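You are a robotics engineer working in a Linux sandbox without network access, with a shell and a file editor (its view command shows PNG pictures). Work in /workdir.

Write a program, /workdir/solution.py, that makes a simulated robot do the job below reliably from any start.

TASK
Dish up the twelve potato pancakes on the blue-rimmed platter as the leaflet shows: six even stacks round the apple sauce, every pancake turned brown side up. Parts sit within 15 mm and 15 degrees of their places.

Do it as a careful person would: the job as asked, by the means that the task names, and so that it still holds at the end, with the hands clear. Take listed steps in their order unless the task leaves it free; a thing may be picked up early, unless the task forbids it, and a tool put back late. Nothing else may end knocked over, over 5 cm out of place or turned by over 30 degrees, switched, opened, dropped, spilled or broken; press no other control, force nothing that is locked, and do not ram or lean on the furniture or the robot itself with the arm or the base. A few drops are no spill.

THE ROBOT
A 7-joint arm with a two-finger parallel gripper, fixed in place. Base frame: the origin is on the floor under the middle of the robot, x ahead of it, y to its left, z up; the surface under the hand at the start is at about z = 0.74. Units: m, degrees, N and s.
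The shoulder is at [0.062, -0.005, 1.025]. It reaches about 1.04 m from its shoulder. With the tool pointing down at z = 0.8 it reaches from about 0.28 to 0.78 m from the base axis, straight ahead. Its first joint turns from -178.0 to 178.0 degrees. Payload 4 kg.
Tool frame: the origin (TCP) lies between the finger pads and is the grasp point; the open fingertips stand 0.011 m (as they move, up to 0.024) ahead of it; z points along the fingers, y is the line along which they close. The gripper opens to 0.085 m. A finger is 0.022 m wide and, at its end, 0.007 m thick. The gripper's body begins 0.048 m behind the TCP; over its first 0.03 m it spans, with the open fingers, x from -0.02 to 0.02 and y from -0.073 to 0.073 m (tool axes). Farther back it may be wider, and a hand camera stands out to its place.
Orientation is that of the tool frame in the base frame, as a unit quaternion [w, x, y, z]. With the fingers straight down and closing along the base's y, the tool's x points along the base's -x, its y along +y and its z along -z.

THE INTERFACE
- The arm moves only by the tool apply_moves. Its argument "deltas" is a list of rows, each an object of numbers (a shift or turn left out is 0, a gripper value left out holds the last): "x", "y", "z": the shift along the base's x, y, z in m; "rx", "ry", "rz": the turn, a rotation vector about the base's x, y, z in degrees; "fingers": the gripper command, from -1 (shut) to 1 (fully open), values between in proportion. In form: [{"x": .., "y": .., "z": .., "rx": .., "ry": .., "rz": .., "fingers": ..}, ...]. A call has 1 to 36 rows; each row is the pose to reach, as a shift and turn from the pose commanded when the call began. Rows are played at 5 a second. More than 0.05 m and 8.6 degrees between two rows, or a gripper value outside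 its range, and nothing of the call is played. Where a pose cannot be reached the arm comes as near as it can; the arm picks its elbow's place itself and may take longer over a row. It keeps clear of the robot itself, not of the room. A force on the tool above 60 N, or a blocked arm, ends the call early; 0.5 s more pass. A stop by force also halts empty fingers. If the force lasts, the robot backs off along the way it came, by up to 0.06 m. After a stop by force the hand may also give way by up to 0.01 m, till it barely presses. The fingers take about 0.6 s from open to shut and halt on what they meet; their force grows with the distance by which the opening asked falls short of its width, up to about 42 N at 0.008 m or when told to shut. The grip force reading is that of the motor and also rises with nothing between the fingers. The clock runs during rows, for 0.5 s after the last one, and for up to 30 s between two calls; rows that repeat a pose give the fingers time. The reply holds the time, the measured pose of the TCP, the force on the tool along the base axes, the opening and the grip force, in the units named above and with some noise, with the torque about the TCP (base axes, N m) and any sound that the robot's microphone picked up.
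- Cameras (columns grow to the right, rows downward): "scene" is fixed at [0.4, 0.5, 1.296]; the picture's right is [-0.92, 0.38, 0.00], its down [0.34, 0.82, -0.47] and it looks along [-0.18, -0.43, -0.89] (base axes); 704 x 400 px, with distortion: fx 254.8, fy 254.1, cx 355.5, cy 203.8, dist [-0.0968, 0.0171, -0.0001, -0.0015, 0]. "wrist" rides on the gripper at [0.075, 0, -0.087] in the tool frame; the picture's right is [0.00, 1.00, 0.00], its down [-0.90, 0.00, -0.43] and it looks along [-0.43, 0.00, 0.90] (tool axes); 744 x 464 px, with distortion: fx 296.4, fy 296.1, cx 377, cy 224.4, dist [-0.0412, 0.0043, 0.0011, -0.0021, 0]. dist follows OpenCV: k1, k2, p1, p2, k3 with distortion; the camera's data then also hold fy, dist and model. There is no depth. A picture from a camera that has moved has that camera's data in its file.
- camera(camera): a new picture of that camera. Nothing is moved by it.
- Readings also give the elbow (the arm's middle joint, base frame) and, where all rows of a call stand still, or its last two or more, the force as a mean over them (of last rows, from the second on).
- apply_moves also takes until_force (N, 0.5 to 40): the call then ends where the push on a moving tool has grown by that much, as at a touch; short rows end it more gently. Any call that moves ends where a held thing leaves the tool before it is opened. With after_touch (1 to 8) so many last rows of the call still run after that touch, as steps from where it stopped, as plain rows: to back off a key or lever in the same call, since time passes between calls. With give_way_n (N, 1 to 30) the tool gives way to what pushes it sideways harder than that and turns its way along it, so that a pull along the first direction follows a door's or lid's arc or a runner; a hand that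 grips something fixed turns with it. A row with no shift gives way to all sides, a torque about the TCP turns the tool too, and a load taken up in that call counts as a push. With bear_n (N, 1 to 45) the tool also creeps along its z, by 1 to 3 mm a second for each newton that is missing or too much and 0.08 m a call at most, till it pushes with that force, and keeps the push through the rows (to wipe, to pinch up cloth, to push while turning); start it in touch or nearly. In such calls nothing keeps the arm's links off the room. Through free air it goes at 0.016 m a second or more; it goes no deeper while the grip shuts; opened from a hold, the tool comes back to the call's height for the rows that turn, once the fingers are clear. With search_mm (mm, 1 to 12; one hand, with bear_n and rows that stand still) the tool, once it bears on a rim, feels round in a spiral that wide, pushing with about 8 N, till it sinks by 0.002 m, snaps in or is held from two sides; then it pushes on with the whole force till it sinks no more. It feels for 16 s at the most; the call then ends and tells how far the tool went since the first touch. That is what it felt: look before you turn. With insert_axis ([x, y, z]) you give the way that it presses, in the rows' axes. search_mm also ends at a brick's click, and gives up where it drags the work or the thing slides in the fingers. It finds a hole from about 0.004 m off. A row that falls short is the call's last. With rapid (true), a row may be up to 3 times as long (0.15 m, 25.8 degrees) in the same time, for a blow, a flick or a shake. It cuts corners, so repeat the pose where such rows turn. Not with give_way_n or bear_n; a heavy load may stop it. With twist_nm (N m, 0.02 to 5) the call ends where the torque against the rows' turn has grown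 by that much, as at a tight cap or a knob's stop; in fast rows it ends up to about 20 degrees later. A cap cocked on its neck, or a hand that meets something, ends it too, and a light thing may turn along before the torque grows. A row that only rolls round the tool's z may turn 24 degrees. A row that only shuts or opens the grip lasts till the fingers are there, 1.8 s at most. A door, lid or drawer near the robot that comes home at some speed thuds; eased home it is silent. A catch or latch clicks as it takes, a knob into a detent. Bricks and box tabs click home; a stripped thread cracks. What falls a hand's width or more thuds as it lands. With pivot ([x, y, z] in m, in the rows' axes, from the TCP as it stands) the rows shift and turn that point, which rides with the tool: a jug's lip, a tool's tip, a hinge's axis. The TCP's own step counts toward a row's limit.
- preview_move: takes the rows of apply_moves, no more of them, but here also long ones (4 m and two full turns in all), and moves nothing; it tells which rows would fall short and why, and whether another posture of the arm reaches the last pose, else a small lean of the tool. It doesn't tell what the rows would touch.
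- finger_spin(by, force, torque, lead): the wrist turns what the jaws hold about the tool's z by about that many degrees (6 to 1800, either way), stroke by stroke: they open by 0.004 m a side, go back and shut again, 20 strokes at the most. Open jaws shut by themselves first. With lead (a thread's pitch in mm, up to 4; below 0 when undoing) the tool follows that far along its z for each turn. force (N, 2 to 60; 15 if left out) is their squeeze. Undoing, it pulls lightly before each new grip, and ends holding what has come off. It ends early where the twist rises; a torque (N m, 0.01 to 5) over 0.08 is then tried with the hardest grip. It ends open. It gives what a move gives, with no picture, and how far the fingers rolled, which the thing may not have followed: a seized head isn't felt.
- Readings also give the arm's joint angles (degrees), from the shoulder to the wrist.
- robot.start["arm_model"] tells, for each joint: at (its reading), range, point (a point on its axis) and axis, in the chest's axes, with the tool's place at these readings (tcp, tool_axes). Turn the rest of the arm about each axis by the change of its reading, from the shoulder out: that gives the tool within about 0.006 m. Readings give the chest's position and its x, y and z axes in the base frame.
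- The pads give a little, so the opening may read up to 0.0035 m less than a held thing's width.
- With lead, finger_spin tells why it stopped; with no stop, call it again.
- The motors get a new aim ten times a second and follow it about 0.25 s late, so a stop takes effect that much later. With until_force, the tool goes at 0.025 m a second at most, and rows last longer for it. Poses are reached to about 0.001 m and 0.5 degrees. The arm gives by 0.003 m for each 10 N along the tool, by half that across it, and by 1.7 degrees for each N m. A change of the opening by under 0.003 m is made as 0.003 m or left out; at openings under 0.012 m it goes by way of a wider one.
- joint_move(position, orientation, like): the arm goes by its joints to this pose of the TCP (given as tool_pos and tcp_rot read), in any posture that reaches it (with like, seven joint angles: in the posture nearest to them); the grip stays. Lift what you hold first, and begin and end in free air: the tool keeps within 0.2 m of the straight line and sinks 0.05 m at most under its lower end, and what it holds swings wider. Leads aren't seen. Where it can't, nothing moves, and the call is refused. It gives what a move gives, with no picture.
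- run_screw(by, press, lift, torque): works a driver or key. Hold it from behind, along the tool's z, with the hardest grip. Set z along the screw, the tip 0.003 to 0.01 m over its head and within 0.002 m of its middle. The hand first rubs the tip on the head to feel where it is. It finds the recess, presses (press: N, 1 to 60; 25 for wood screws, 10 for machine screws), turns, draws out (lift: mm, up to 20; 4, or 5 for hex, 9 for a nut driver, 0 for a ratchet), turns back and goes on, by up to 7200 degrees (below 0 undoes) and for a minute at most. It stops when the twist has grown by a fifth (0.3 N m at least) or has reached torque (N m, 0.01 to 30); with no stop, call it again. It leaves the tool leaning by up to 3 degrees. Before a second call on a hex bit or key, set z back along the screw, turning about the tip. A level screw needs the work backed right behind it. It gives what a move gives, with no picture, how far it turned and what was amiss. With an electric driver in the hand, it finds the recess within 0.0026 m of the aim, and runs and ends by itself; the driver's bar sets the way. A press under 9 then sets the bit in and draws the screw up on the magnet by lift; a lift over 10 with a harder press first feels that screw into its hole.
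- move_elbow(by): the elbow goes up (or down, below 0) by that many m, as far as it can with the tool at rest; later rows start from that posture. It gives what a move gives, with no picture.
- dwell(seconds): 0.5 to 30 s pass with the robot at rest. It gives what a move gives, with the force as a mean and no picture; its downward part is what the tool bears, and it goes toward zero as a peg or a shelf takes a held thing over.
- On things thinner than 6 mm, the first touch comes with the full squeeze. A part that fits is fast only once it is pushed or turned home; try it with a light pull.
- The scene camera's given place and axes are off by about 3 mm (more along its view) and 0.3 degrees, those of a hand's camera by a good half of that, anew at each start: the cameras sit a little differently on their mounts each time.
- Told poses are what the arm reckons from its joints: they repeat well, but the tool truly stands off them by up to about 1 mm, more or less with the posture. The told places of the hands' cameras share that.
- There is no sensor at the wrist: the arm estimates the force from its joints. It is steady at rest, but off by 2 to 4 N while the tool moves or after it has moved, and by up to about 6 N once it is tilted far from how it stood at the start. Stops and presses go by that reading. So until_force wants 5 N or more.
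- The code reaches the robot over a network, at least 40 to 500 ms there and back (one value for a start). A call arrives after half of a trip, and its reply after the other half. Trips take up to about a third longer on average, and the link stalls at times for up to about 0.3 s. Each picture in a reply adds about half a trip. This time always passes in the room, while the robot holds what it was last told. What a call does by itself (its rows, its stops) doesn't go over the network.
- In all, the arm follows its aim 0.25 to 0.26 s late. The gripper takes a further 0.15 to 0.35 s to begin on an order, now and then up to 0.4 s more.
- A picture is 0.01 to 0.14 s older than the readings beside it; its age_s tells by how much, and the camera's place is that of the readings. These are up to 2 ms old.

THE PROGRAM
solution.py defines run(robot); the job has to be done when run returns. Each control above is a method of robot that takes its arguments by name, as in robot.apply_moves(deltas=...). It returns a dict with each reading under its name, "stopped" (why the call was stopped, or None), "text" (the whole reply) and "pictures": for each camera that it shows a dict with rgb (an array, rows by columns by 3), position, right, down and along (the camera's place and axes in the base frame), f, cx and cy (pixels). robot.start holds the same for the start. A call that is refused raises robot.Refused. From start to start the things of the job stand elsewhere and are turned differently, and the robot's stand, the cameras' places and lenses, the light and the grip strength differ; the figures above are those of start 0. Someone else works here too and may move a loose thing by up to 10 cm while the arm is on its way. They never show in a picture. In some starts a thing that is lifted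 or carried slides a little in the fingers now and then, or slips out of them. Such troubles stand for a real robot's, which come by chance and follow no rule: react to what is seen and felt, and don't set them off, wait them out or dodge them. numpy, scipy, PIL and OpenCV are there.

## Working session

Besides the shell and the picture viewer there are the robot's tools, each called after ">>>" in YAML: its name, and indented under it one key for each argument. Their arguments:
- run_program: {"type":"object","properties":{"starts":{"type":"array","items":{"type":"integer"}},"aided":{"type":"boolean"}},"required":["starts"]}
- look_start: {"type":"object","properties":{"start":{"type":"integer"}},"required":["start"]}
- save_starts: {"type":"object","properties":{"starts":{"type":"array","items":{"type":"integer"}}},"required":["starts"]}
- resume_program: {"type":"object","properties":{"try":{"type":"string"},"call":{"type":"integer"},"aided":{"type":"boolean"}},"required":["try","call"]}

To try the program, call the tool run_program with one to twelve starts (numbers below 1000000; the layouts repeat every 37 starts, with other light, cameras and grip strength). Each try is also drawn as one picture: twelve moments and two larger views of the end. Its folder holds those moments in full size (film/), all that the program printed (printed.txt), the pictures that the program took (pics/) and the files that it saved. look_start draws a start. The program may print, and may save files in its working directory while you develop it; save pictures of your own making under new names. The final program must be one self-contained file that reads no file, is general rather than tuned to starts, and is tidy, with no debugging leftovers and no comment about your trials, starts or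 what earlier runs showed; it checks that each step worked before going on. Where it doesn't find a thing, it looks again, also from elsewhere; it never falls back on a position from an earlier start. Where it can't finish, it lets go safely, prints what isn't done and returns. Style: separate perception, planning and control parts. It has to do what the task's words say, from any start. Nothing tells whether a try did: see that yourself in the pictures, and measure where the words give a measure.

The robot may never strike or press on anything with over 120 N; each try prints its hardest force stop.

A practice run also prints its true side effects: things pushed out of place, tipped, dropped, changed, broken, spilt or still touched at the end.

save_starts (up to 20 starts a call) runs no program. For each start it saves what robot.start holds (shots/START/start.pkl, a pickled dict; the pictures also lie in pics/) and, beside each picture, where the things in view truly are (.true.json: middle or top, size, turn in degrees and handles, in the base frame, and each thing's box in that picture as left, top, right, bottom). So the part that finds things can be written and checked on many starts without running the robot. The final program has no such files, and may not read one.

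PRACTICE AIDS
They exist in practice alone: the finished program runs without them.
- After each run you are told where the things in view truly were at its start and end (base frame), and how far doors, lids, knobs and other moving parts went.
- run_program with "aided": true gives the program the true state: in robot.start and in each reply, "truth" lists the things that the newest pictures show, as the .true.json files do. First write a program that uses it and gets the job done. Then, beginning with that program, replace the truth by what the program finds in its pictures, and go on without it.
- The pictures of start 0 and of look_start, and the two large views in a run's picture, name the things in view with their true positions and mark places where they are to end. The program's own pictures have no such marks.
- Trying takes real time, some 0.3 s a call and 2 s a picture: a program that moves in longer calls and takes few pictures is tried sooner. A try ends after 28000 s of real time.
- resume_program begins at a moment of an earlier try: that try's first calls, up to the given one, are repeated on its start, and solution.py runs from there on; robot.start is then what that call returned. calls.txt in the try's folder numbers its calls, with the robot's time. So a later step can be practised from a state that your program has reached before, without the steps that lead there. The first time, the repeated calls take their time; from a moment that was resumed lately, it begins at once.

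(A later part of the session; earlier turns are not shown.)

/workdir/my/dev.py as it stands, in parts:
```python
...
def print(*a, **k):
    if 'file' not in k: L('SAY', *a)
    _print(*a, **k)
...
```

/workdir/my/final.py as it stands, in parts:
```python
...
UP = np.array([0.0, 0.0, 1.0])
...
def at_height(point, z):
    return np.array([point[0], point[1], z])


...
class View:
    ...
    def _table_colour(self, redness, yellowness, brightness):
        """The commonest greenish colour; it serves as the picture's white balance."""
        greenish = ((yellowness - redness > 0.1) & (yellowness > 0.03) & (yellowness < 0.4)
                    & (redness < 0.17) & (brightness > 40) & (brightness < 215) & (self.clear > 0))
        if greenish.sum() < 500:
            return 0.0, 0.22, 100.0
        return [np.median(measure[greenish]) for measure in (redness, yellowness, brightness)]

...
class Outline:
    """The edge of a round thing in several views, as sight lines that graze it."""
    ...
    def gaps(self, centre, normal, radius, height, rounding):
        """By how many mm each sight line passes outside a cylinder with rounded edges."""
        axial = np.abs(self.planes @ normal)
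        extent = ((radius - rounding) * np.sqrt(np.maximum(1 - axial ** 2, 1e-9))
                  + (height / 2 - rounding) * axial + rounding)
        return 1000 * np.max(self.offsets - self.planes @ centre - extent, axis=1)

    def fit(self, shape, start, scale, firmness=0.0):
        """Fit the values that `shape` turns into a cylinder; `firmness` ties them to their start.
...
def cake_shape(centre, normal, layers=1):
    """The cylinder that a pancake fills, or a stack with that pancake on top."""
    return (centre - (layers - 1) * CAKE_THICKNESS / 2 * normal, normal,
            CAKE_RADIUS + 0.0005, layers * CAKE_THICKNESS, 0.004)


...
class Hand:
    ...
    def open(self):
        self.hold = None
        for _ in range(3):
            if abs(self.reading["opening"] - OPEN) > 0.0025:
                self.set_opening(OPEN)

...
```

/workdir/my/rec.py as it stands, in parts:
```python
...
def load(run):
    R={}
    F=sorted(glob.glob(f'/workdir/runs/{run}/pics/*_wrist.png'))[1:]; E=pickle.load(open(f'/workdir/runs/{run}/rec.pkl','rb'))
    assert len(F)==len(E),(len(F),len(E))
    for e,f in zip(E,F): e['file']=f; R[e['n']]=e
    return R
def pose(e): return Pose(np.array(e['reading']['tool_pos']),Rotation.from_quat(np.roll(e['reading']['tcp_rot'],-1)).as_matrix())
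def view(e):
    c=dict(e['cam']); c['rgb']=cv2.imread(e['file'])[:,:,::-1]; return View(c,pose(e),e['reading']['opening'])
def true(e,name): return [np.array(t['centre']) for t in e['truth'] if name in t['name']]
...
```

```bash
cd /workdir; cat my/src/2_planning.py
```

```text
# ============================================================================
# Planning
# ============================================================================

CARRY_HEIGHT = TABLE + 0.078        # of a carried pancake's middle
CUP_CARRY_HEIGHT = TABLE + 0.08
RELEASE_GAP = 0.002
TURN_OVER = 114.0                   # well past upright, so that the pancake tips the right way
TIP_DISTANCE = 0.018                # it lands this much nearer to the wrist than it was let go
PLACE_TOLERANCE = 0.008
CARRY_COST = 8.0                    # for each m that a thing is carried
HEADINGS = np.arange(0.0, 360.0, 10.0)


class Arm:
    """Kinematics.  Planned postures keep the third joint at zero, so that the elbow stays up."""

    def __init__(self, start):
        model = start["arm_model"]
        points = np.vstack([model["point"], model["tcp"]]) @ start["chest axes"] + start["chest position"]
        self.shoulder = at_height(points[0], points[1][2])
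        self.upper, self.fore, self.hand = np.linalg.norm(np.diff(points[[1, 3, 5, 7]], axis=0), axis=1)
        self.limits = np.array(model["range"], float)

    def pose(self, posture):
        upper = Rotation.from_euler("ZY", posture[..., :2], degrees=True)
        fore = upper * Rotation.from_euler("ZY", posture[..., 2:4] * [-1, 1], degrees=True)
        hand = fore * Rotation.from_euler("ZYZ", posture[..., 4:] * [-1, 1, -1] + [0, 0, 180], degrees=True)
        place = self.shoulder + self.upper * upper.apply(UP) + self.fore * fore.apply(UP) + self.hand * hand.apply(UP)
        return Pose(place, hand.as_matrix())

    def postures(self, poses):
        """For n poses, the 2 n postures: first with the wrist bent one way, then the other way."""
        wrist = poses.place - self.hand * poses.axes[..., 2] - self.shoulder
        stretch = (np.sum(wrist ** 2, axis=-1) - self.upper ** 2 - self.fore ** 2) / (2 * self.upper * self.fore)
        elbow = np.arccos(np.clip(stretch, -1, 1))
        lean = angle_between(unit(wrist), UP) - np.degrees(
            np.arctan2(self.fore * np.sin(elbow), self.upper + self.fore * np.cos(elbow)))
        base, elbow = heading_of(wrist), np.degrees(elbow)
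        fore = Rotation.from_euler("ZY", np.c_[base, lean + elbow], degrees=True)
        rest = fore.inv().as_matrix() @ poses.axes
        one_way = np.c_[base, lean, 0 * base, elbow, -heading_of(rest[..., 2]),
                        angle_between(rest[..., 2], UP), heading_of(rest[:, 2])]
        other_way = one_way * [1, 1, 1, 1, 1, -1, 1] + [0, 0, 0, 0, 180, 0, 180]
        return (np.vstack([one_way, other_way]) + 180) % 360 - 180

    def strain(self, postures):
        """A cost that grows near joint limits and a straight wrist; infinite where too near a limit."""
        margin = np.minimum(postures - self.limits[:, 0], self.limits[:, 1] - postures)
        cost = (2 * np.exp(-margin / 10).sum(axis=-1) + np.exp(-(postures[..., 3] - 20) / 12)
                + 1.5 * np.exp(-np.abs(postures[..., 5]) / 12))
        return np.where((margin.min(axis=-1) > 5) & (postures[..., 3] > 20), cost, np.inf)

    def brought_to(self, posture, place):
        """The posture with the same wrist angles whose tool comes nearest to `place`."""
        free = [0, 1, 3]
        low, high = self.limits[free, 0] + 6, self.limits[free, 1] - 6

        def changed(angles):
            result = posture.copy()
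            result[free] = angles
            return result

        fit = least_squares(lambda angles: 1000 * (self.pose(changed(angles)).place - place),
                            np.clip(posture[free], low, high), bounds=(low, high), xtol=1e-4)
        return changed(fit.x)


def effort(one_posture, other_posture, loaded=False):
    """A cost for moving between postures; bending the wrist the other way swings the hand wide."""
    swings = one_posture[..., 5] * other_posture[..., 5] < 0
    return np.linalg.norm(one_posture - other_posture, axis=-1) / 200 + swings * (5.0 if loaded else 0.5)


def surface_points(parts, spacing):
    """The corners of convex parts, and points between them about `spacing` apart."""
    share = np.linspace(0, 1, 9)[:, None, None, None]
    between = np.vstack([(share * part[:, None] + (1 - share) * part).reshape(-1, 3) for part in parts])
    _, kept = np.unique(np.rint(between / spacing), axis=0, return_index=True)
    return np.vstack([*parts, between[kept]])


@cache
def hand_points():
    """Points on the fingers, and on the rest of the hand, both open and closed on a pancake."""
    openings = (OPEN, CLOSED_ON_CAKE)
    fingers = surface_points([part for opening in openings for part in finger_parts(opening)], 0.008)
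    knuckles = surface_points([part for opening in openings for part in knuckle_parts(opening)], 0.02)
    return fingers, np.vstack([knuckles, surface_points(wrist_parts(), 0.035)])


def outside(*excesses):
    """Signed distance from a solid, given by how far a point exceeds it in each direction."""
    excesses = np.array(excesses)
    return np.linalg.norm(np.maximum(excesses, 0), axis=0) + np.minimum(excesses.max(axis=0), 0)


def gaps_to_things(scene, poses, points):
    """For each thing in the scene (rows) and each pose (columns), the least distance of the tool's points."""
    points = poses.to_base(points)
    z = points[..., 2]
    robot_stand = outside(points[..., 0] - 0.02, np.abs(points[..., 1]) - 0.3)
    gaps = [z - TABLE, robot_stand]
    if scene.platter is not None:
        radial = level_distance(points, scene.platter)
        gaps.append(np.minimum(outside(radial - PLATTER_RADIUS, z - PLATTER_FLOOR),
                               outside(np.abs(radial - 0.126) - 0.01, z - PLATTER_RIM)))
    for rack in scene.racks:
        gaps.append(outside(*np.moveaxis(np.abs(rack.local(points)) - RACK_HALF, -1, 0), z - RACK_TOP))
    if scene.cup is not None:
        gaps.append(outside(level_distance(points, scene.cup) - CUP_RADIUS, z - scene.cup[2] - CUP_HEIGHT / 2))
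    if scene.leaflet is not None:
        behind, aside = np.moveaxis(scene.leaflet.local(points), -1, 0)
        lean = np.radians(LEAFLET_LEAN)
        gaps.append(outside((z - TABLE) * np.sin(lean) - behind * np.cos(lean), behind - LEAFLET_DEPTH,
                            np.abs(aside) - LEAFLET_HALF_WIDTH, z - TABLE - LEAFLET_HEIGHT) - 0.015)
    for cake in scene.pancakes:
        if level_distance(poses.place, cake.centre).min() < 0.25:
            offset = points - cake.centre
            axial = offset @ cake.normal
            radial = np.sqrt(np.maximum(np.sum(offset ** 2, axis=-1) - axial ** 2, 0))
            height = cake.layers * CAKE_THICKNESS
            gaps.append(outside(radial - CAKE_RADIUS, np.abs(axial + (height - CAKE_THICKNESS) / 2) - height / 2))
    return np.array([gap.min(axis=-1) for gap in gaps])


def crowding(scene, poses):
    """A cost that grows as the hand comes near to things; infinite where it would touch."""
    fingers, body = (gaps_to_things(scene, poses, points) for points in hand_points())
    cost = 3 * np.exp(-np.maximum(fingers, 0) / 0.004).sum(axis=0) + 3 * np.exp(-np.maximum(body, 0) / 0.007).sum(axis=0)
    return np.where((fingers.min(axis=0) > 0.0007) & (body.min(axis=0) > 0.005), cost, np.inf)


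@dataclass
class Stop:
    """A pose at which the fingers close or open, the posture above it, and the cost of using it."""
    pose: Pose
    hover: np.ndarray
    cost: np.ndarray

    def __getitem__(self, index):
        return Stop(self.pose[index], self.hover[index], self.cost[index])


@dataclass
class Goal:
    """Places where a held thing may come to rest; with `wires`, it is to be turned over on a rack."""
    places: np.ndarray
    on_platter: bool
    wires: np.ndarray = None


def rated_stops(arm, scene, hold, centres, axes, extra_cost=0.0):
    """The usable stops among those that put the held thing's middle at `centres` with these tool axes."""
    poses = Pose(centres - axes @ hold.centre, axes)
    rise = np.maximum((CUP_CARRY_HEIGHT if hold.is_cup else CARRY_HEIGHT) - centres[..., 2:], 0.045)
    low, hover = arm.postures(poses), arm.postures(poses.shifted(rise * UP))
    cost = (arm.strain(low) + arm.strain(hover) + 2 * effort(low, hover)).reshape(2, -1) + extra_cost
    in_reach = np.isfinite(cost).any(axis=0)
    if in_reach.any():
        cost[:, in_reach] += crowding(scene, poses[in_reach])
    usable = np.flatnonzero(np.isfinite(cost))
    return Stop(poses[usable % len(axes)], hover[usable], cost.ravel()[usable])


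def cake_hold(tilt, depth):
    """The hold whose pads reach `depth` past the pancake's mid-plane and press across its middle."""
    sin, cos = np.sin(np.radians(abs(tilt))), np.cos(np.radians(tilt))
    half_chord = min(depth / max(sin, 1e-6), 2 * PAD_HALF_WIDTH) / 2
    return Hold(np.array([np.sign(tilt) * (half_chord - PAD_HALF_WIDTH), 0.0,
                          fingertip(CLOSED_ON_CAKE) - (depth - half_chord * sin) / cos]), tilt)


def grasp_stops(arm, scene, hold, centre, normal):
    first, second = plane_axes(normal)
    axes = np.c_[first, second, normal] @ hand_axes(HEADINGS, hold.tilt)
    return rated_stops(arm, scene, hold, centre, axes)


def release_stops(arm, scene, hold, goal, gap=RELEASE_GAP):
    headings = np.tile(HEADINGS, len(goal.places))
    centres = np.repeat(goal.places, len(HEADINGS), axis=0) + gap * UP
    tilt, extra_cost = hold.tilt, 0.0
    if goal.wires is not None:
        tilt = hold.tilt - np.sign(hold.tilt) * TURN_OVER
        centres += np.sign(tilt) * TIP_DISTANCE * bearing(headings) + 0.022 * UP
        along_wires = np.abs(np.sin(np.radians(headings - np.repeat(goal.wires, len(HEADINGS)))))
        extra_cost = 2.0 * (along_wires > 0.9)
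    return rated_stops(arm, scene, hold, centres, hand_axes(headings, tilt), extra_cost)


def plan_pick(arm, scene, posture, centre, normal, holds, goal, luck):
    """The cheapest (grasp, hold) that also allows a release at the goal, or None.

    `holds` are (hold, cost) pairs; `luck` gives costs to add, so that a retry differs.
    """
    best_cost, best = np.inf, None
    for hold, hold_cost in holds:
        grasps = grasp_stops(arm, scene, hold, centre, normal)
        releases = release_stops(arm, scene, hold, goal) if len(grasps.cost) else grasps
        if len(releases.cost):
            onward = np.min(releases.cost + CARRY_COST * level_distance(releases.pose.place, centre)
                            + effort(grasps.hover[:, None], releases.hover, loaded=True), axis=1)
            costs = hold_cost + grasps.cost + effort(posture, grasps.hover) / 2 + onward + luck(len(onward))
            if costs.min() < best_cost:
                best_cost, best = costs.min(), (grasps[np.argmin(costs)], hold)
    return best


def plan_cup(arm, scene, posture, luck):
    """(grasp, hold, goal) that take the cup to the platter's middle, or None."""
    goal = Goal(np.array([scene.platter + CUP_HEIGHT / 2 * UP]), on_platter=True)
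    holds = []
    for tilt in np.arange(0.0, 51.0, 10.0):
        hold = Hold(np.zeros(3), tilt, is_cup=True)
        holds.append((replace(hold, centre=np.array([0.0, 0.0, 0.008]) - 0.008 * hold.normal), tilt / 40))
    pick = plan_pick(arm, scene.without(scene.cup), posture, scene.cup, UP, holds, goal, luck)
    return pick and (*pick, goal)


def plan_pancake(arm, scene, posture, cake, luck):
    """(grasp, hold, goal): serve the pancake if possible, else turn it over, else move it; or None."""
    rest = scene.without(cake)
    depths = [(0.0045, 0.0), (0.002, 3.0)] + [(0.0065, -2.0)] * bool(cake.tilt > 8)
    level = [(cake_hold(tilt, depth), (tilt / 30) ** 2 + shallow) for tilt in np.arange(-50.0, 51.0, 10.0)
             for depth, shallow in depths]
    steep = [(cake_hold(tilt, 0.0047), 0.0) for tilt in (-60.0, -50.0, -45.0, 50.0, 55.0, 60.0)]
    brown = cake.normal if cake.brown_up else -cake.normal
    slots, spots = open_slots(rest, cake.centre), free_rack_spots(rest, cake.centre)
    ways = [(brown, level, slots), (brown, level, replace(spots, wires=None)),
            (-brown, steep, spots), (-brown, level, replace(spots, wires=None))]
    for normal, holds, goal in ways:
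        if normal[2] > -0.3 and len(goal.places):
            pick = plan_pick(arm, rest, posture, cake.centre, normal, holds, goal, luck)
            if pick:
                return (*pick, goal)
    return None


def plan_release(arm, scene, posture, hold, goal):
    """The cheapest stop at which to let go, from a little higher if the hand needs that."""
    for gap in (RELEASE_GAP, 0.004, 0.007) if len(goal.places) else ():
        stops = release_stops(arm, scene, hold, goal, gap)
        if len(stops.cost):
            way = level_distance(stops.pose.place, arm.pose(posture).place)
            return stops[np.argmin(stops.cost + CARRY_COST * way + effort(posture, stops.hover, loaded=True))]
    raise Setback("no way to put the load down")


def slot_places(scene):
    """Where the six stacks belong; two lie on the leaflet's left-to-right line, as it shows."""
    outward = heading_of(scene.platter) if scene.leaflet is None else scene.leaflet.heading
    return scene.platter + RING_RADIUS * bearing(outward + 90 + 360 / STACKS * np.arange(STACKS))


def is_served(scene, cake):
    return (cake.brown_up and cake.tilt < 8 and cake.layers <= LAYERS
            and level_distance(slot_places(scene), cake.centre).min() < PLACE_TOLERANCE)


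def cup_is_served(scene):
    return scene.cup is not None and level_distance(scene.cup, scene.platter) < PLACE_TOLERANCE


def open_slots(scene, near):
    """The two nearest open places of the lowest layer that is not complete."""
    places = []
    for slot in slot_places(scene):
        there = [cake for cake in scene.pancakes if level_distance(cake.centre, slot) < 2 * CAKE_RADIUS + 0.004]
        if not there:
            places.append((0, slot))
        elif len(there) == 1 and is_served(scene, there[0]):
            places.append((there[0].layers, at_height((slot + there[0].centre) / 2, slot[2])))
        else:
            places.append((0, None))
    layer = min(layers for layers, _ in places)
    places = [place + (layer + 0.5) * CAKE_THICKNESS * UP for layers, place in places
              if layers == layer < LAYERS and place is not None and cup_is_served(scene)]
    return Goal(np.array(sorted(places, key=lambda place: level_distance(place, near))[:2]), on_platter=True)


def free_rack_spots(scene, near):
    """Up to two roomy places on each rack, well inside its frame."""
    places, wires = [], []
    local = np.mgrid[-0.09:0.091:0.01, -0.04:0.041:0.01].reshape(2, -1).T
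    for rack in scene.racks:
        spots = (rack.centre + local @ bearing(rack.heading + np.array([0.0, 90.0]))
                 + (RACK_TOP - TABLE + CAKE_THICKNESS / 2) * UP)
        room = np.min([level_distance(spots, cake.centre) for cake in scene.pancakes]
                      + [np.full(len(spots), 0.11)], axis=0)
        merit = np.where(room > 0.075, room - 0.1 * level_distance(spots, near) - 0.2 * np.abs(local[:, 1]), -np.inf)
        for _ in range(2):
            if np.isfinite(merit.max()):
                places.append(spots[np.argmax(merit)])
                wires.append(rack.heading + 90)
                merit[level_distance(spots, places[-1]) < 0.06] = -np.inf
    return Goal(np.array(places), on_platter=False, wires=np.array(wires))


def next_pancake(scene, failures):
    """Strays on or against the platter come first, then brown sides, then pale ones; None if all are served."""
    def rank(cake):
        distance = level_distance(cake.centre, scene.platter)
        return (failures(cake.centre), distance > PLATTER_RADIUS + CAKE_RADIUS, cake.misfit > DOUBTFUL_MISFIT,
                not cake.brown_up, distance)

    return min((cake for cake in scene.pancakes if not is_served(scene, cake)), key=rank, default=None)


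def plan_look(arm, scene, posture, target, distance, sight=-UP, baseline=0.0):
    """A posture for a picture of `target` along about `sight`, with room to go `baseline` to the right."""
    turns, tilts = np.mgrid[-60:61:15, -15:66:5].reshape(2, -1)
    axes = hand_axes(heading_of(target - arm.shoulder) + turns, tilts)
    sights = axes @ unit(np.array([-0.27, 0.0, 1.0]))
    middle = Pose(target - distance * sights - axes @ CAMERA_IN_TOOL, axes)
    ends = [middle.shifted(side * baseline / 2 * axes[..., 1]) for side in (-1, 1)]
    first, last = (arm.postures(end) for end in ends)
    body = np.vstack(hand_points())
    clear = np.minimum(*(gaps_to_things(scene, end, body).min(axis=0) for end in ends)) > 0.04
    cost = (arm.strain(first) + arm.strain(last) + effort(first, last) + effort(posture, first)
            + np.tile(np.where(clear, (angle_between(sights, sight) / 15) ** 2 + (turns / 50) ** 2, np.inf), 2))
    if not np.isfinite(cost.min()):
        raise Setback("no pose to look from")
    return first[np.argmin(cost)]


def plan_route(arm, scene, start, end, hold, depth=0):
    """Postures to pass so that moves by the joints keep clear of things, and keep a load low and off the sauce."""
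    share = np.linspace(0, 1, 25)[:, None]
    postures = start + share * (end - start)
    path = arm.pose(postures)
    first, last = path.place[[0, -1]] - arm.shoulder
    radii = np.interp(share, [0, 1], np.linalg.norm([first[:2], last[:2]], axis=1))
    arc = arm.shoulder + radii * bearing(np.interp(share[:, 0], [0, 1], [heading_of(first), heading_of(last)]))
    arc[:, 2] += np.interp(share[:, 0], [0, 1], [first[2], last[2]])
    points = np.vstack([*hand_points(), *([hold.rim()] if hold else [])])
    gaps = gaps_to_things(scene, path, points).min(axis=0)
    faults = [min(0.022, gaps[0] - 0.004, gaps[-1] - 0.004) - gaps]
    if depth < 3:
        faults += [np.linalg.norm(path.place - arc, axis=1) - (0.05 if hold else 0.12),
                   min(path.place[[0, -1], 2]) - path.place[:, 2] - 0.035]
    spares_sauce = hold and scene.cup is not None and depth < 3
    if spares_sauce:
        to_cup = level_distance(path.place, scene.cup)
        faults.append(min(0.062, to_cup[0] - 0.005, to_cup[-1] - 0.005) - to_cup)
    fault = np.max(faults, axis=0)
    if fault.max() <= 0:
        return [end]
    if depth == 5:
        raise Setback("no clear way for the arm")
    worst = np.clip(np.argmax(fault), 6, 18)
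    place = arc[worst]
    if spares_sauce and level_distance(place, scene.cup) < 0.09:
        place = at_height(scene.cup[:2] + 0.09 * unit(place[:2] - scene.cup[:2]), place[2])
    via = clear_posture(arm, scene, postures[worst], place, points)
    return (plan_route(arm, scene, start, via, hold, depth + 1)
            + plan_route(arm, scene, via, end, hold, depth + 1))


def clear_posture(arm, scene, like, place, points):
    """A posture with the wrist angles of `like` that keeps the tool's points clear, at or near `place`."""
    outward = unit(at_height(place - arm.shoulder, 0.0))
    shifts = [rise * UP + out * outward for rise in (0.0, 0.01, 0.02, 0.04, 0.07, 0.11, 0.16)
              for out in (0.0, -0.05, 0.05, -0.1, -0.16)]
    tried = []
    for shift in sorted(shifts, key=np.linalg.norm):
        posture = arm.brought_to(like, place + shift)
        tried.append((gaps_to_things(scene, arm.pose(posture[None]), points).min(), posture))
        if tried[-1][0] > 0.03:
            break
    return max(tried, key=lambda result: result[0])[1]
```

```bash
cd /workdir; cat my/src/3_control.py my/src/4_job.py; cat my/dev.py; cat my/rec.py my/crop.py my/c.sh my/picks.py
```

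```text
# ============================================================================
# Control
# ============================================================================

CAKE_GRIP_OPENING = 0.0507      # squeezes with about 3.5 N, and too little to crush a pancake
CUP_GRIP_OPENING = 0.052
HOLDING_FORCE = 0.55
TOUCH_FORCE, BUMP_FORCE = 5.0, 12.0


class Hand:
    """Moves the arm and the fingers, and checks from the readings that they did as told."""

    def __init__(self, robot):
        self.robot = robot
        self.reading = robot.start
        self.hold = None

    @property
    def pose(self):
        axes = Rotation.from_quat(np.roll(self.reading["tcp_rot"], -1)).as_matrix()
        return Pose(np.array(self.reading["tool_pos"], float), axes)

    @property
    def posture(self):
        return np.array(self.reading["joint angles"], float)

    def picture(self):
        picture = self.robot.camera(camera="wrist")["pictures"]["wrist"]
        return View(picture, self.pose, self.reading["opening"])

    def _call(self, control, **arguments):
        self.reading = control(**arguments)
        if self.hold and not self._feels_load():
            self.hold = None
            raise Setback("the load slipped out of the fingers")

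    def _feels_load(self):
        """Whether something is between the pads; a faint grip force is read again, since it is noisy."""
        forces = [self.reading["grasp_force"]]
        while len(forces) < 3 and np.mean(forces) < 2 * HOLDING_FORCE:
            self.reading = self.robot.dwell(seconds=0.5)
            forces.append(self.reading["grasp_force"])
        return np.mean(forces) > HOLDING_FORCE

    def _miss(self, goal):
        """How far the tool is from `goal`; a degree counts as a millimetre."""
        turn = Rotation.from_matrix(goal.axes @ self.pose.axes.T).magnitude()
        return max(np.linalg.norm(goal.place - self.pose.place), np.degrees(turn) / 1000)

    def _play(self, goal, shares, **options):
        """Go the given shares of the straight way to `goal`, one per row."""
        turn = Rotation.from_matrix(goal.axes @ self.pose.axes.T).as_rotvec(degrees=True)
        way = np.r_[goal.place - self.pose.place, turn]
        rows = [dict(zip(("x", "y", "z", "rx", "ry", "rz"), map(float, share * way))) for share in shares]
        self._call(self.robot.apply_moves, deltas=rows, **options)

    def slide(self, goal, stride=0.02, tolerance=0.006):
        """Go straight to `goal`, starting and stopping gently."""
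        for _ in range(4):
            turn = np.degrees(Rotation.from_matrix(goal.axes @ self.pose.axes.T).magnitude())
            rows = 2 + int(max(np.linalg.norm(goal.place - self.pose.place) / stride, turn / 4.0))
            shares = (1 - np.cos(np.pi * np.arange(1, rows + 1) / rows)) / 2
            self._play(goal, [*shares[:35], shares[:35][-1]])
            if self._miss(goal) < tolerance:
                return
        raise Setback("the arm fell short of a pose")

    def swing(self, posture, goal):
        """Go by the joints to `posture`, whose pose is `goal`; go straight there if that is refused."""
        orientation = np.roll(Rotation.from_matrix(goal.axes).as_quat(), 1)
        for _ in range(4):
            try:
                self._call(self.robot.joint_move, position=goal.place.tolist(),
                           orientation=orientation.tolist(), like=posture.tolist())
            except self.robot.Refused:
                self.slide(goal)
            if self._miss(goal) < 0.008:
                return
        raise Setback("the arm fell short of a posture")

    def _descend(self, goal, step, until_force):
        """Go down to `goal` in rows of `step` m or till a touch; give the distance left.

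        The force estimate jumps as the arm sets off, so a stop counts as a touch only
        if the push stays or if the next attempt gets no farther.
        """
        left, push = np.linalg.norm(goal.place - self.pose.place), self.reading["force"][2]
        for attempt in range(6):
            remaining = np.r_[np.arange(left - step, 0, -step), 0, 0]
            self._play(goal, (1 - remaining / max(left, 1e-6))[:36], until_force=until_force)
            before, left = left, np.linalg.norm(goal.place - self.pose.place)
            pushed = "force" in (self.reading["stopped"] or "") and self.reading["force"][2] - push > 0.7 * until_force
            if left < 0.0015 or pushed or (attempt and before - left < 0.001):
                break
        return left

    def approach(self, goal):
        """Go down to `goal` through what should be free air."""
        if self._descend(goal, 0.005, BUMP_FORCE) > 0.003:
            raise Setback("the hand met something on its way down")

    def creep(self, goal):
        """Go down slowly to `goal` or till a light touch; give the distance left."""
        return self._descend(goal, 0.0012, TOUCH_FORCE)

    def rise(self, z):
        if self.pose.place[2] < z - 0.003:
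            self.slide(Pose(at_height(self.pose.place, z), self.pose.axes), stride=0.012)

    def set_opening(self, opening):
        self._call(self.robot.apply_moves, deltas=[{"fingers": 2 * opening / FULL_OPENING - 1}] * 4)

    def open(self):
        self.hold = None
        for _ in range(3):
            if abs(self.reading["opening"] - OPEN) > 0.0025:
                self.set_opening(OPEN)

    def grip(self, hold):
        """Close on the cup firmly, or on a pancake lightly; it is never squeezed any tighter."""
        height = self.pose.place[2]
        for _ in range(3):
            self.set_opening(CUP_GRIP_OPENING if hold.is_cup else CAKE_GRIP_OPENING)
            if not self.reading["stopped"]:
                break
        if not self._feels_load() or self.pose.place[2] > height + 0.0027:
            raise Setback("the fingers got no proper grip")
        self.hold = hold

# ============================================================================
# The job
# ============================================================================

MOST_STEPS = 60
MOST_FAILURES_AT_A_PLACE = 5
MOST_SEARCHES = 4
LONGEST_LEG = 130.0     # of any joint in one move


class Job:
    """Looks, decides on one step from what it sees, does it, and looks again."""

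    def __init__(self, robot):
        self.hand = Hand(robot)
        self.arm = Arm(robot.start)
        self.scene = Scene()
        self.start_views = [View(picture, self.hand.pose) if name == "wrist" else View(picture)
                            for name, picture in robot.start["pictures"].items()]
        self.failed_at = []
        self.working_at = None
        self.searches = 0
        self.chance = np.random.default_rng(0)

    # ---- moving ----

    def travel(self, posture):
        start = self.hand.posture
        for via in plan_route(self.arm, self.scene, start, posture, self.hand.hold):
            legs = 1 + int(np.abs(via - start).max() / LONGEST_LEG)
            for leg in np.linspace(start, via, legs + 1)[1:]:
                self.hand.swing(leg, self.arm.pose(leg))
            start = via

    def hover_over(self, stop):
        if self.hand.hold and self.hand.hold.is_cup:
            self.hand.slide(self.arm.pose(stop.hover), stride=0.015)
        else:
            self.travel(stop.hover)

    def rise_from(self, stop):
        self.hand.rise(self.arm.pose(stop.hover).place[2])

    # ---- looking ----

    def view_of(self, target, distance):
        self.travel(plan_look(self.arm, self.scene, self.hand.posture, target, distance))
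        return self.hand.picture()

    def view_pair(self, target, distance):
        """Two pictures from places side by side; after failures here, from a slant."""
        slant = 0.4 * bearing(self.chance.uniform(0, 360)) * (self.failures(target) > 1)
        self.travel(plan_look(self.arm, self.scene, self.hand.posture, target, distance, unit(slant - UP), 0.12))
        first = self.hand.picture()
        self.hand.slide(self.hand.pose.shifted(0.12 * self.hand.pose.axes[:, 1]), tolerance=0.03)
        return [first, self.hand.picture()]

    def locate_platter(self):
        """From the first pictures if they show it; else look round till it is seen."""
        views, self.start_views = self.start_views, []
        for heading in (None, 15.0, 55.0, -25.0, -60.0):
            if heading is not None:
                views = [self.view_of(at_height(0.58 * bearing(heading), TABLE), 0.48)]
            for view in views:
                platter = find_platter([view], [0.5, 0.0], 0.55)
                if platter is not None:
                    return platter
        raise Setback("the platter is not to be seen")

    def survey(self):
        """Look over the whole table and believe only what is seen; each search looks from elsewhere."""
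        scene = self.scene
        if scene.platter is None:
            scene.platter = self.locate_platter()
        outward = heading_of(scene.platter - self.arm.shoulder) if scene.leaflet is None else scene.leaflet.heading
        aims = np.array([(0.02, -0.33), (0.0, -0.12), (0.18, 0.0), (0.0, 0.12), (0.02, 0.33)])
        if self.searches:
            aims = np.vstack([aims, (-0.15, 0.25), (-0.15, -0.25)]) + self.chance.uniform(-0.08, 0.08, (7, 2))
        views = [self.view_of(scene.platter + aim @ bearing(outward + np.array([0.0, 90.0])), 0.44) for aim in aims]
        scene.platter = find_platter(views, scene.platter, 0.2)
        if scene.platter is None:
            raise Setback("the platter is not where it was")
        scene.leaflet = scene.leaflet or find_leaflet(views, scene.platter)
        scene.racks = []
        for _ in range(2):
            rack = find_rack(views, scene.platter, 0.45, [scene.platter] + [rack.centre for rack in scene.racks])
            scene.racks += [rack] if rack else []
        scene.pancakes, scene.cup = find_food(views, scene.platter, 0.6 if self.searches else 0.52, scene)
        if scene.cup is None or scene.on_platter(scene.cup):
            self.inspect_platter()

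    def update(self, views, near, reach):
        """Replace what is believed round `near` by what the views show there."""
        scene = self.scene

        def in_plain_view(place):
            return level_distance(place, near) < reach and min(view.shows(place) for view in views) > 0.85

        def apart(cake, others):
            return all(level_distance(cake.centre, other.centre) > 0.04 for other in others)

        found, cup = find_food(views, near, reach + 0.02, scene)
        sure = [cake for cake in found if cake.seen_by > 1]
        kept = [old for old in scene.pancakes if apart(old, sure) and not in_plain_view(old.centre)]
        scene.pancakes = sure + kept + [cake for cake in found if cake.seen_by == 1 and apart(cake, kept)]
        if cup is not None or (scene.cup is not None and in_plain_view(scene.cup)):
            scene.cup = cup

    def inspect_platter(self):
        views = self.view_pair(self.scene.platter - 0.005 * unit(self.scene.platter * [1, 1, 0]), 0.32)
        platter = find_platter(views, self.scene.platter, 0.12)
        if platter is None:
            raise Setback("the platter is not where it was")
        self.scene.platter = platter
        self.update(views, platter, PLATTER_RADIUS)

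    # ---- handling ----

    def failures(self, place):
        return sum(level_distance(place, other) < 0.03 for other in self.failed_at)

    def luck(self, count):
        return self.chance.uniform(0, 1.5 * self.failures(self.working_at), count)

    def pick(self, thing, grasp, hold):
        """Take the pancake or the cup, after a last look from just above it."""
        self.hover_over(grasp)
        self.hand.approach(grasp.pose.shifted((0.03 if hold.is_cup else 0.017) * UP))
        if not lies_as_believed(self.hand.picture(), thing):
            raise Setback("the thing to take is not where it was seen")
        if self.hand.creep(grasp.pose) > 0.0025:
            raise Setback("the fingers met something on their way down")
        self.hand.grip(hold)
        self.scene = self.scene.without(thing)
        self.rise_from(grasp)

    def bring_over(self, goal):
        """Carry the load to above the goal, allowing for its sliding between the pads; give the stop."""
        hand = self.hand
        for attempt in range(3):
            stop = plan_release(self.arm, self.scene, hand.posture, hand.hold, goal)
            self.hover_over(stop)
            view = hand.picture()
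            if goal.on_platter and platter_has_moved(view, self.scene.platter):
                raise Setback("the platter is not where it was")
            seen = None if hand.hold.is_cup or attempt == 2 else fit_in_hand(view, hand.pose, hand.hold)
            if seen is None or (np.linalg.norm(seen.centre - hand.hold.centre) < 0.005
                                and abs(seen.tilt - hand.hold.tilt) < 10):
                return stop
            hand.hold = seen

    def put_down(self, goal):
        hand, is_cup = self.hand, self.hand.hold.is_cup
        stop = self.bring_over(goal)
        hand.approach(stop.pose.shifted(0.014 * UP))
        if hand.creep(stop.pose.shifted(-RELEASE_GAP * is_cup * UP)) > 0.008:
            raise Setback("the load met something on its way down")
        place = min(goal.places, key=lambda place: level_distance(place, stop.pose.place))
        hand.open()
        self.rise_from(stop)
        self.scene = replace(self.scene, cup=place) if is_cup else self.scene.with_pancake_at(place)

    def move_cup(self):
        self.working_at = self.scene.cup
        self.update(self.view_pair(self.scene.cup, 0.26), self.scene.cup, 0.13)
        if self.scene.cup is None:
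            raise Setback("the cup is not where it was seen")
        if not cup_is_served(self.scene):
            self.carry_out(self.scene.cup, plan_cup(self.arm, self.scene, self.hand.posture, self.luck))

    def move_pancake(self, believed):
        self.working_at = believed.centre
        self.update(self.view_pair(believed.centre, 0.25), believed.centre, 0.13)
        cake = min(self.scene.pancakes, key=lambda cake: level_distance(cake.centre, believed.centre), default=None)
        if cake is None or level_distance(cake.centre, believed.centre) > 0.04:
            raise Setback("a pancake is not where it was seen")
        if not is_served(self.scene, cake):
            self.carry_out(cake, plan_pancake(self.arm, self.scene, self.hand.posture, cake, self.luck))

    def carry_out(self, thing, plan):
        if plan is None:
            raise Setback("no way to take hold")
        grasp, hold, goal = plan
        self.pick(thing, grasp, hold)
        self.put_down(goal)
        if goal.on_platter:
            self.inspect_platter()

    def free_hand(self):
        """Put down safely whatever is held, and lift the open hand clear."""
        hand = self.hand
        try:
            if hand.hold:
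                hand.rise(CARRY_HEIGHT + 0.01)
                spots = free_rack_spots(self.scene, hand.pose.place)
                lift = (CUP_HEIGHT - CAKE_THICKNESS) / 2 * hand.hold.is_cup
                self.put_down(Goal(spots.places.reshape(-1, 3) + lift * UP, on_platter=False))
        except Setback:
            if hand.hold:
                lowest = hand.pose.to_base(hand.hold.rim())[:, 2].min()
                hand.creep(hand.pose.shifted((TABLE - lowest) * UP))
        hand.open()
        hand.rise(CARRY_HEIGHT + 0.04)

    # ---- deciding ----

    def undone(self):
        """What is not yet as the leaflet shows, in words."""
        scene = self.scene
        if scene.platter is None:
            return ["the platter was not found"]
        served = sum(cake.layers for cake in scene.pancakes if is_served(scene, cake))
        missing = [] if cup_is_served(scene) else ["the apple sauce is not in the middle of the platter"]
        if served != STACKS * LAYERS:
            missing.append(f"{served} of {STACKS * LAYERS} pancakes are in their places, brown side up")
        return missing

    def step(self):
        """Do the next thing that needs doing; False if nothing more can be tried."""
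        scene = self.scene
        cake = next_pancake(scene, self.failures)
        if cake and self.failures(cake.centre) >= MOST_FAILURES_AT_A_PLACE:
            cake = None
        cup_waits = scene.cup is not None and not cup_is_served(scene)
        setting_unknown = self.searches < 2 and (scene.leaflet is None or len(scene.racks) < 2)
        if setting_unknown or scene.cup is None or not (cake or cup_waits):
            if self.searches == MOST_SEARCHES:
                return False
            self.searches += 1
            self.survey()
        elif cup_waits and not (cake and level_distance(cake.centre, scene.platter) < CUP_RADIUS + CAKE_RADIUS + 0.01):
            if self.failures(scene.cup) >= MOST_FAILURES_AT_A_PLACE:
                return False
            self.move_cup()
        else:
            self.move_pancake(cake)
        return True

    def run(self):
        in_doubt = True
        for _ in range(MOST_STEPS):
            self.working_at = None
            try:
                if in_doubt:
                    self.free_hand()
                    self.survey()
                    in_doubt = False
                if not self.undone() or not self.step():
                    break
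            except (Setback, self.hand.robot.Refused) as setback:
                print(f"Looking again, because {setback}.")
                self.failed_at += [] if self.working_at is None else [self.working_at]
                in_doubt = True
        with suppress(Setback, self.hand.robot.Refused):
            self.free_hand()
        undone = self.undone()
        print("Not done: " + "; ".join(undone) + "." if undone else "Done: six stacks round the apple sauce.")


def run(robot):
    Job(robot).run()


# ---- development wrapper ----
import pickle, time, traceback, sys
np.set_printoptions(precision=1, suppress=True, linewidth=250)
_log = open('log.txt', 'w', buffering=1); _rec = []; _T = {'t': [], 'time': 0, 'n': 0}
def L(*a): print('%d %.0fs' % (_T['n'], _T['time']), *a, file=_log)
def _near(name, c):
    T = [t for t in _T['t'] if name in t['name'] and level_distance(t['centre'], c) < 0.15]
    return min(T, key=lambda t: np.linalg.norm(np.subtract(t['centre'], c))) if T else None
class _Spy:
    def __init__(s, r): s.r = r; s.start = r.start; s.Refused = r.Refused; s.last = r.start
    def __getattr__(s, name):
        def f(**k):
            try: o = getattr(s.r, name)(**k)
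            except s.r.Refused as e:
                L('REFUSED', name, e, k); raise
            _T['n'] += 1
            if name == 'camera':
                _T['t'] = o.get('truth', []); c = dict(o['pictures']['wrist']); c.pop('rgb')
                _rec.append(dict(n=_T['n'], cam=c, truth=_T['t'], reading={a: b for a, b in s.last.items() if a not in ('pictures', 'truth')}, caller=[x.name for x in traceback.extract_stack()[-6:-1]]))
            else:
                s.last = o; _T['time'] = o['time_s']
                extra = ''
                if name == 'joint_move': extra = 'dq %.0f err %s' % (np.abs(np.subtract(o['joint angles'], k['like'])).max(), 1000 * np.subtract(o['tool_pos'], k['position']))
                L('  .', [x.name for x in traceback.extract_stack()[:-1] if x.name[0] != '_'][-1], o['tool_pos'], np.rint(o['joint angles']).astype(int), 'F', o['force'], 'op', o['opening'], o['grasp_force'], extra, (o['stopped'] or '')[:60])
            return o
        return f
def _wrap(name, show):
    g = globals(); f = g[name]
    def w(*a, **k):
        t = time.time(); r = f(*a, **k); L(name, show(r, *a), '(%.1fs)' % (time.time() - t)); return r
    g[name] = w
def _cake(c):
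    t = _near('fried', c.centre)
    return '\n      %s L%d %s tilt %.0f mis %.2f v%d' % (1000 * c.centre, c.layers, 'B' if c.brown_up else 'P', c.tilt, c.misfit, c.seen_by) + (' err %s tilt %s' % (1000 * (c.centre - t['centre']), t['tilt']) if t else '')
def _err(name, c):
    if c is None: return None
    t = _near(name, c); return '%s err %s' % (1000 * c, 1000 * (c - t['centre'])[:2] if t else '')
def _plan(r, *a): return None if r is None else 'hd %.0f tilt %.0f holdtilt %.0f cost %.1f %s %s' % (heading_of(r[0].pose.axes[:, 1]) + 90, np.degrees(np.arccos(-r[0].pose.axes[2, 2])), r[1].tilt, r[0].cost, 'platter' if r[2].on_platter else 'TURN' if r[2].wires is not None else 'PARK', 1000 * r[0].pose.place)
def _inhand(r, view, tool, hold):
    c = tool.place + tool.axes @ hold.centre; t = _near('fried', c)
    return '%s' % (None if r is None else np.r_[1000 * (r.centre - hold.centre), r.tilt - hold.tilt]) + (' true %s tilt %s' % (1000 * (t['centre'] - c) @ tool.axes, t['tilt']) if t else '')
_wrap('find_food', lambda r, *a: 'cup %s' % _err('sauce cup', r[1]) + ''.join(map(_cake, r[0])))
_wrap('find_platter', lambda r, *a: _err('round platter', r)); _wrap('find_rack', lambda r, *a: r and _err('rack', r.centre)); _wrap('find_leaflet', lambda r, *a: r and '%s %.0f' % (1000 * r.centre, r.heading))
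_wrap('plan_cup', _plan); _wrap('plan_pancake', _plan); _wrap('lies_as_believed', lambda r, *a: r); _wrap('fit_in_hand', _inhand); _wrap('platter_has_moved', lambda r, *a: r)
_wrap('plan_release', lambda r, *a: 'hd %.0f cost %.1f %s' % (heading_of(r.pose.axes[:, 1]) + 90, r.cost, 1000 * r.pose.place))
_print = print
def print(*a, **k):
    if 'file' not in k: L('SAY', *a)
    _print(*a, **k)
def run(robot):
    job = Job(_Spy(robot))
    try: job.run()
    except Exception: L(traceback.format_exc()); print(traceback.format_exc()[-600:])
    finally: pickle.dump(_rec, open('rec.pkl', 'wb'))
    T = _T['t']; P = [t for t in T if t['name'] == 'round platter']
    if P:
        p = np.array(P[0]['centre']); lf = job.scene.leaflet.heading if job.scene.leaflet else 0
        slots = p + 0.0805 * bearing(round(lf / 45) * 45 + 90 + 60 * np.arange(6.0))
        C = [t for t in T if 'fried' in t['name']]
        print('EVAL n', len(C), 'worst mm %.0f' % max([0] + [1000 * level_distance(slots, np.array(t['centre'])).min() for t in C]), 'tilts', max([0] + [t['tilt'] for t in C]), 'z', sorted({round(t['centre'][2], 3) for t in C}), 'cup', [round(1000 * level_distance(p, np.array(t['centre']))) for t in T if 'sauce cup' in t['name']], 'time', _T['time'])
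import sys,pickle,glob,cv2
exec(open('/workdir/my/final.py').read())
np.set_printoptions(precision=1,suppress=True,linewidth=200)
def load(run):
    R={}
    F=sorted(glob.glob(f'/workdir/runs/{run}/pics/*_wrist.png'))[1:]; E=pickle.load(open(f'/workdir/runs/{run}/rec.pkl','rb'))
    assert len(F)==len(E),(len(F),len(E))
    for e,f in zip(E,F): e['file']=f; R[e['n']]=e
    return R
def pose(e): return Pose(np.array(e['reading']['tool_pos']),Rotation.from_quat(np.roll(e['reading']['tcp_rot'],-1)).as_matrix())
def view(e):
    c=dict(e['cam']); c['rgb']=cv2.imread(e['file'])[:,:,::-1]; return View(c,pose(e),e['reading']['opening'])
def true(e,name): return [np.array(t['centre']) for t in e['truth'] if name in t['name']]
def show(run,ns,cols=3,sc=0.6,out='/workdir/my/m.png'):
    R=load(run); ims=[]
    for n in ns:
        im=cv2.resize(cv2.imread(R[n]['file']),None,fx=sc,fy=sc,interpolation=cv2.INTER_AREA); cv2.putText(im,str(n),(5,18),0,0.6,(0,255,255),2); ims.append(im)
    while len(ims)%cols: ims.append(ims[0]*0)
    cv2.imwrite(out,np.vstack([np.hstack(ims[i:i+cols]) for i in range(0,len(ims),cols)]))
if __name__=='__main__': show(sys.argv[1],list(map(int,sys.argv[2:])))
import sys
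exec(open('/workdir/my/rec.py').read().split("if __name__")[0])
ims=[]
for a in sys.argv[1:]:
    run,ns=a.split(':'); R=load(run)
    for n in map(int,ns.split(',')):
        im=cv2.imread(R[n]['file'])[130:400,220:530]; im=cv2.resize(im,None,fx=1.2,fy=1.2); cv2.putText(im,run[4:]+' '+str(n),(5,18),0,0.6,(0,255,255),2); ims.append(im)
while len(ims)%4: ims.append(ims[0]*0)
cv2.imwrite('/workdir/my/m.png',np.vstack([np.hstack(ims[i:i+4]) for i in range(0,len(ims),4)]))
#!/bin/bash
awk -v a=$2 -v b=$3 '{if($1 ~ /^[0-9]+$/) n=$1} n>=a&&n<=b' /workdir/runs/$1/log.txt | sed -E 's/ +/ /g; s/\([0-9.]+s\)$//' | cut -c1-${4:-160}
import sys,re,numpy as np,glob
for f in sorted(sum([glob.glob(f'/workdir/runs/{p}/log.txt') for p in sys.argv[1:]],[])):
    L=open(f).read().split('\n'); print(f.split('/')[-2])
    for i,l in enumerate(L):
        if 'plan_pancake' in l and 'None' not in l:
            m=re.search(r'^(\d+).*tilt (\S+) holdtilt (\S+) cost (\S+) (\w+) \[(.*)\]',l); goal=np.array(m[6].split(),float)
            rd=[];fits=[];end=''
            for k in L[i+1:i+40]:
                if 'find_food' in k or 'plan_pancake' in k: break
                if 'SAY' in k: end=k.split('because')[-1][:40]; break
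                if 'fit_in_hand' in k: fits.append(re.sub(r'\s+',' ',k.split('fit_in_hand')[1].split('(')[0]))
                r=re.search(r'\. (\w+) \[(.*?)\] .* F \[(.*?)\] op (\S+) (\S+)(.*)',k)
                if r: rd.append((r[1],1000*np.array(eval(r[2])),np.array(eval(r[3])),float(r[4]),float(r[5]),'stopped' in r[6]))
            so=[j for j,r in enumerate(rd) if r[0]=='set_opening']
            if not so: print(m[1],m[5],end); continue
            a=rd[so[0]-1]; j=so[0]
            while j+1<len(rd) and rd[j+1][0]=='set_opening': j+=1
            b=rd[j]
            print('%s %s t%s/%s z%.0f dz %.1f %.1f F %.1f %.1f g %.1f n%d'%(m[1],m[5][:4],m[2],m[3],goal[2],a[1][2]-goal[2],b[1][2]-goal[2],a[2][2],b[2][2],b[4],j-so[0]+1),'|'.join(fits[:2]),end)
```

```bash
cd /workdir; python3 my/crop.py 011_start2:192,296,379,402,425; grep -n "lies_as" runs/011_start2/log.txt | head -50
```

```text
31:19 34s lies_as_believed True (0.0s)
57:39 79s lies_as_believed True (0.0s)
84:59 121s lies_as_believed True (0.0s)
110:79 160s lies_as_believed True (0.0s)
138:99 198s lies_as_believed True (0.0s)
184:127 245s lies_as_believed True (0.0s)
212:148 287s lies_as_believed True (0.0s)
243:170 332s lies_as_believed True (0.0s)
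277:192 385s lies_as_believed False (0.0s)
319:214 420s lies_as_believed True (0.0s)
343:235 468s lies_as_believed True (0.0s)
373:255 509s lies_as_believed True (0.0s)
396:275 555s lies_as_believed True (0.0s)
428:296 596s lies_as_believed False (0.0s)
467:318 634s lies_as_believed True (0.0s)
489:338 680s lies_as_believed True (0.0s)
520:358 720s lies_as_believed True (0.0s)
552:379 766s lies_as_believed False (0.0s)
591:402 810s lies_as_believed False (0.0s)
631:425 856s lies_as_believed False (0.0s)
669:447 897s lies_as_believed True (0.0s)
691:466 943s lies_as_believed True (0.0s)
721:486 981s lies_as_believed True (0.0s)
742:505 1028s lies_as_believed True (0.0s)
```

View /workdir/my/m.png

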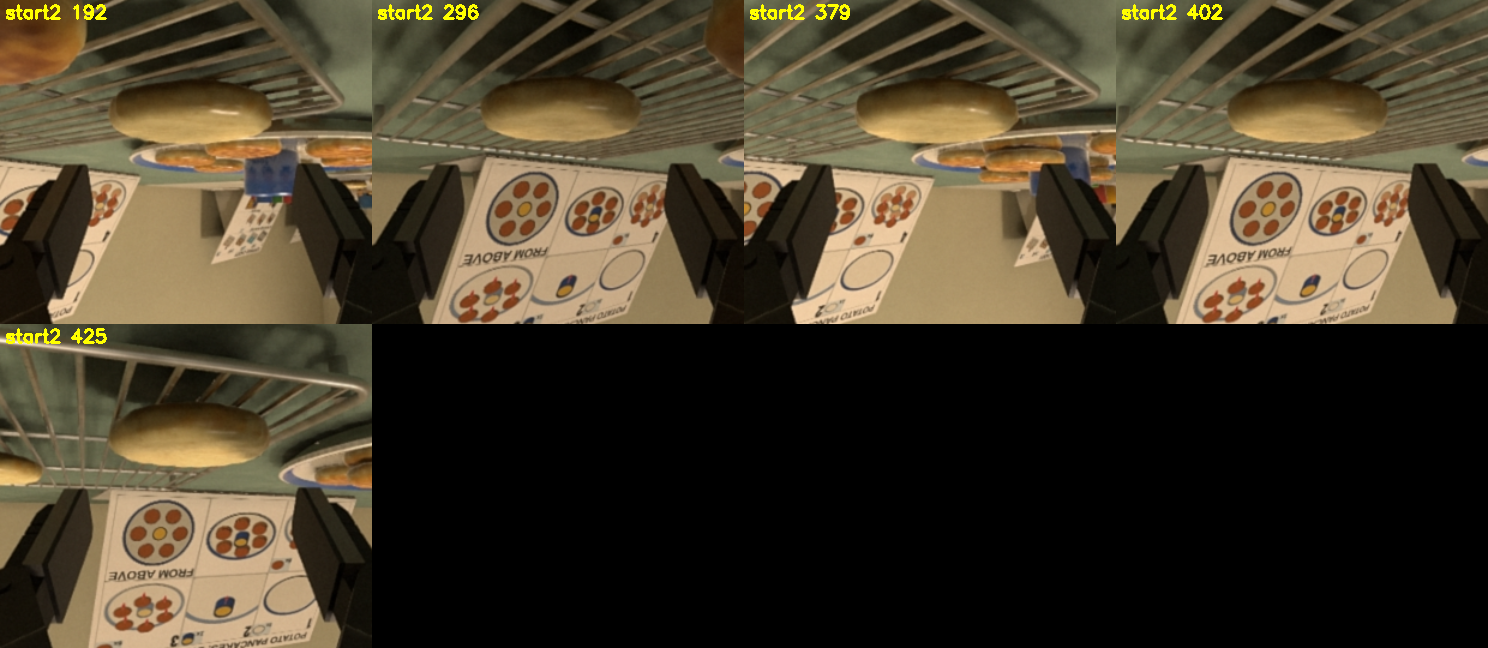

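```bash
cd /workdir; cat > my/tl.py <<'E'
import sys
exec(open('/workdir/my/rec.py').read().split("if __name__")[0])
run=sys.argv[1]; R=load(run); ims=[]
for n in map(int,sys.argv[2:]):
    e=R[n]; v=view(e); p=pose(e)
    c=min(true(e,'fried'),key=lambda c:np.linalg.norm(c-p.place))
    rgb=cv2.GaussianBlur(cv2.imread(e['file'])[:,:,::-1].astype(np.float32),(0,0),0.8); r,g,b=cv2.split(np.log(rgb+6))
    print(n,'table',np.round(v._table_colour(r-g,g-b,rgb[...,1]),3).tolist())
    o=Outline([v],c)
    sh,mis=o.fit(lambda s:cake_shape(c+at_height(s,0),UP),np.zeros(2),0.001,firmness=0.3)
    print('  ',len(o),o.spokes_in_view,1000*sh,mis, o.gaps(*cake_shape(c,UP)))
    w=cv2.applyColorMap(np.clip(v.warmth*255,0,255).astype(np.uint8),cv2.COLORMAP_JET)
    ims.append(cv2.resize(w[130:400,220:530],None,fx=1.2,fy=1.2))
while len(ims)%4: ims.append(ims[0]*0)
cv2.imwrite('/workdir/my/m.png',np.vstack([np.hstack(ims[i:i+4]) for i in range(0,len(ims),4)]))
E
python3 my/tl.py 011_start2 192 296 379 402 425 447 214 19
```

```text
192 table [0.013000000268220901, 0.2939999997615814, 105.97799682617188]
   46 47 [-2.   7.3] 0.48500374795767 [ 0.3  1.6 10.1  9.6 12.6 13.7 13.5 13.1 13.2 12.4 10.9 10.7 10.5  9.9  9.5  2.3  2.7  3.2  1.8  1.   0.6 -0.7 -0.6 -1.5 -2.6 -2.9 -3.2 -3.3 11.2  3.8  4.1  4.6 -2.8 -2.5 -2.4 -2.5 -2.  -1.6 -1.
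 -0.1  1.2 -2.7 -2.1  6.   3.1 -0.6]
296 table [-0.003000000026077032, 0.3019999861717224, 96.91000366210938]
   46 48 [1.6 7.2] 0.32256255892869634 [-0.6 -0.7  0.5  1.5  1.6  1.7  2.   2.5  2.5  1.   1.8  2.2  2.4  1.1  1.2  1.6  2.   2.   2.   1.7  2.   1.5  1.6  0.2 -0.6 -1.  -2.3 -2.5 -2.3  7.3  9.2  5.4  7.2 11.8 17.8 15.4 12.5 11.8  2.
  3.6 -2.8 -2.6  5.6 -2.5 -2.3  0.8]
379 table [0.004000000189989805, 0.2930000126361847, 106.66300201416016]
   42 45 [-0.2  7.4] 0.4402912286709286 [ 5.4 19.7 11.4 10.8 10.8 10.4  2.5  2.9  3.   2.8  2.1  1.6  1.2  1.1  1.7  1.6  0.6 -0.3 -1.  -1.  -2.3 -3.  -3.3 -3.1 -3.   5.6  6.2  7.1  0.9  1.3  1.9 -1.1  0.1 13.8  2.2 -2.7 -2.7 -2.2  3.1
 -2.5 -2.3 -1. ]
402 table [0.006000000052154064, 0.2939999997615814, 104.50700378417969]
   48 48 [1.4 7. ] 0.31232702403431867 [-1.  -0.7  0.2  1.3  1.   2.7  1.7  2.2  2.2  2.3  1.4  1.8  2.   2.4  0.8  0.7  1.6  2.2  1.7  2.3  1.8  0.9  0.9 -0.3 -0.6 -1.  -2.3 -2.7 -2.5 -1.5  7.5  5.2  6.2 11.3 17.9 15.6 11.7 13.4 12.7
 11.6  1.5  3.  -2.6 -2.8  4.2 -2.4 -2.3  0.8]
425 table [-0.008999999612569809, 0.28700000047683716, 96.697998046875]
   48 48 [4.  6.1] 0.277948976572179 [-1.  -0.3  0.2  0.9  1.3  1.   1.6  2.1  2.   1.1  1.8  2.3  1.3  1.7  1.8  2.2  1.5  1.6  2.   1.   1.7  1.2  0.9  0.2 -0.6 -1.5 -0.8 -3.1 -3.1  5.5  7.   9.8  9.1  8.5  7.6  7.1  6.9  6.3  2.4
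  6.3  6.4 -2.7 -3.1 -2.9 -2.6 -2.8 -2.3 -2. ]
447 table [-0.012000000104308128, 0.2840000092983246, 114.80799865722656]
   48 48 [-0.1 -3.1] 0.06551765658940933 [-2.2 -2.5 -2.9 -2.6 -3.4 -3.1 -2.9 -3.1 -2.4 -2.2 -2.  -1.9 -1.4 -1.4 -1.5 -1.7 -1.9 -1.1  0.1 -0.1  0.1  1.3  2.   2.8  3.6  2.5  2.4  2.4  3.4  4.3  3.9  2.9  3.3  1.9  1.5  2.4  1.5  0.6 -0.4
  0.1 -0.4 -0.9 -1.3 -1.3 -2.2 -1.8 -1.8 -2.3]
214 table [0.019999999552965164, 0.29499998688697815, 76.66100311279297]
   41 46 [-0.3 -0.7] 0.5679269610579232 [-1.1  0.2  0.2  1.9  4.3  4.   4.4 14.5 21.1 20.2  2.3  2.6  1.5  1.2  0.6  0.7  0.6 -1.5 -2.5 -2.9 -3.8 -2.6 -3.5 -3.7 -3.6  1.5  1.1  0.8  0.8  0.7  3.3  3.1  3.6 11.8 12.9 14.5  9.8 -2.1  1.6
 -2.5 -1.5]
19 table [-0.0010000000474974513, 0.2759999930858612, 103.58300018310547]
   0 0 [0. 0.] 1.0 []
```

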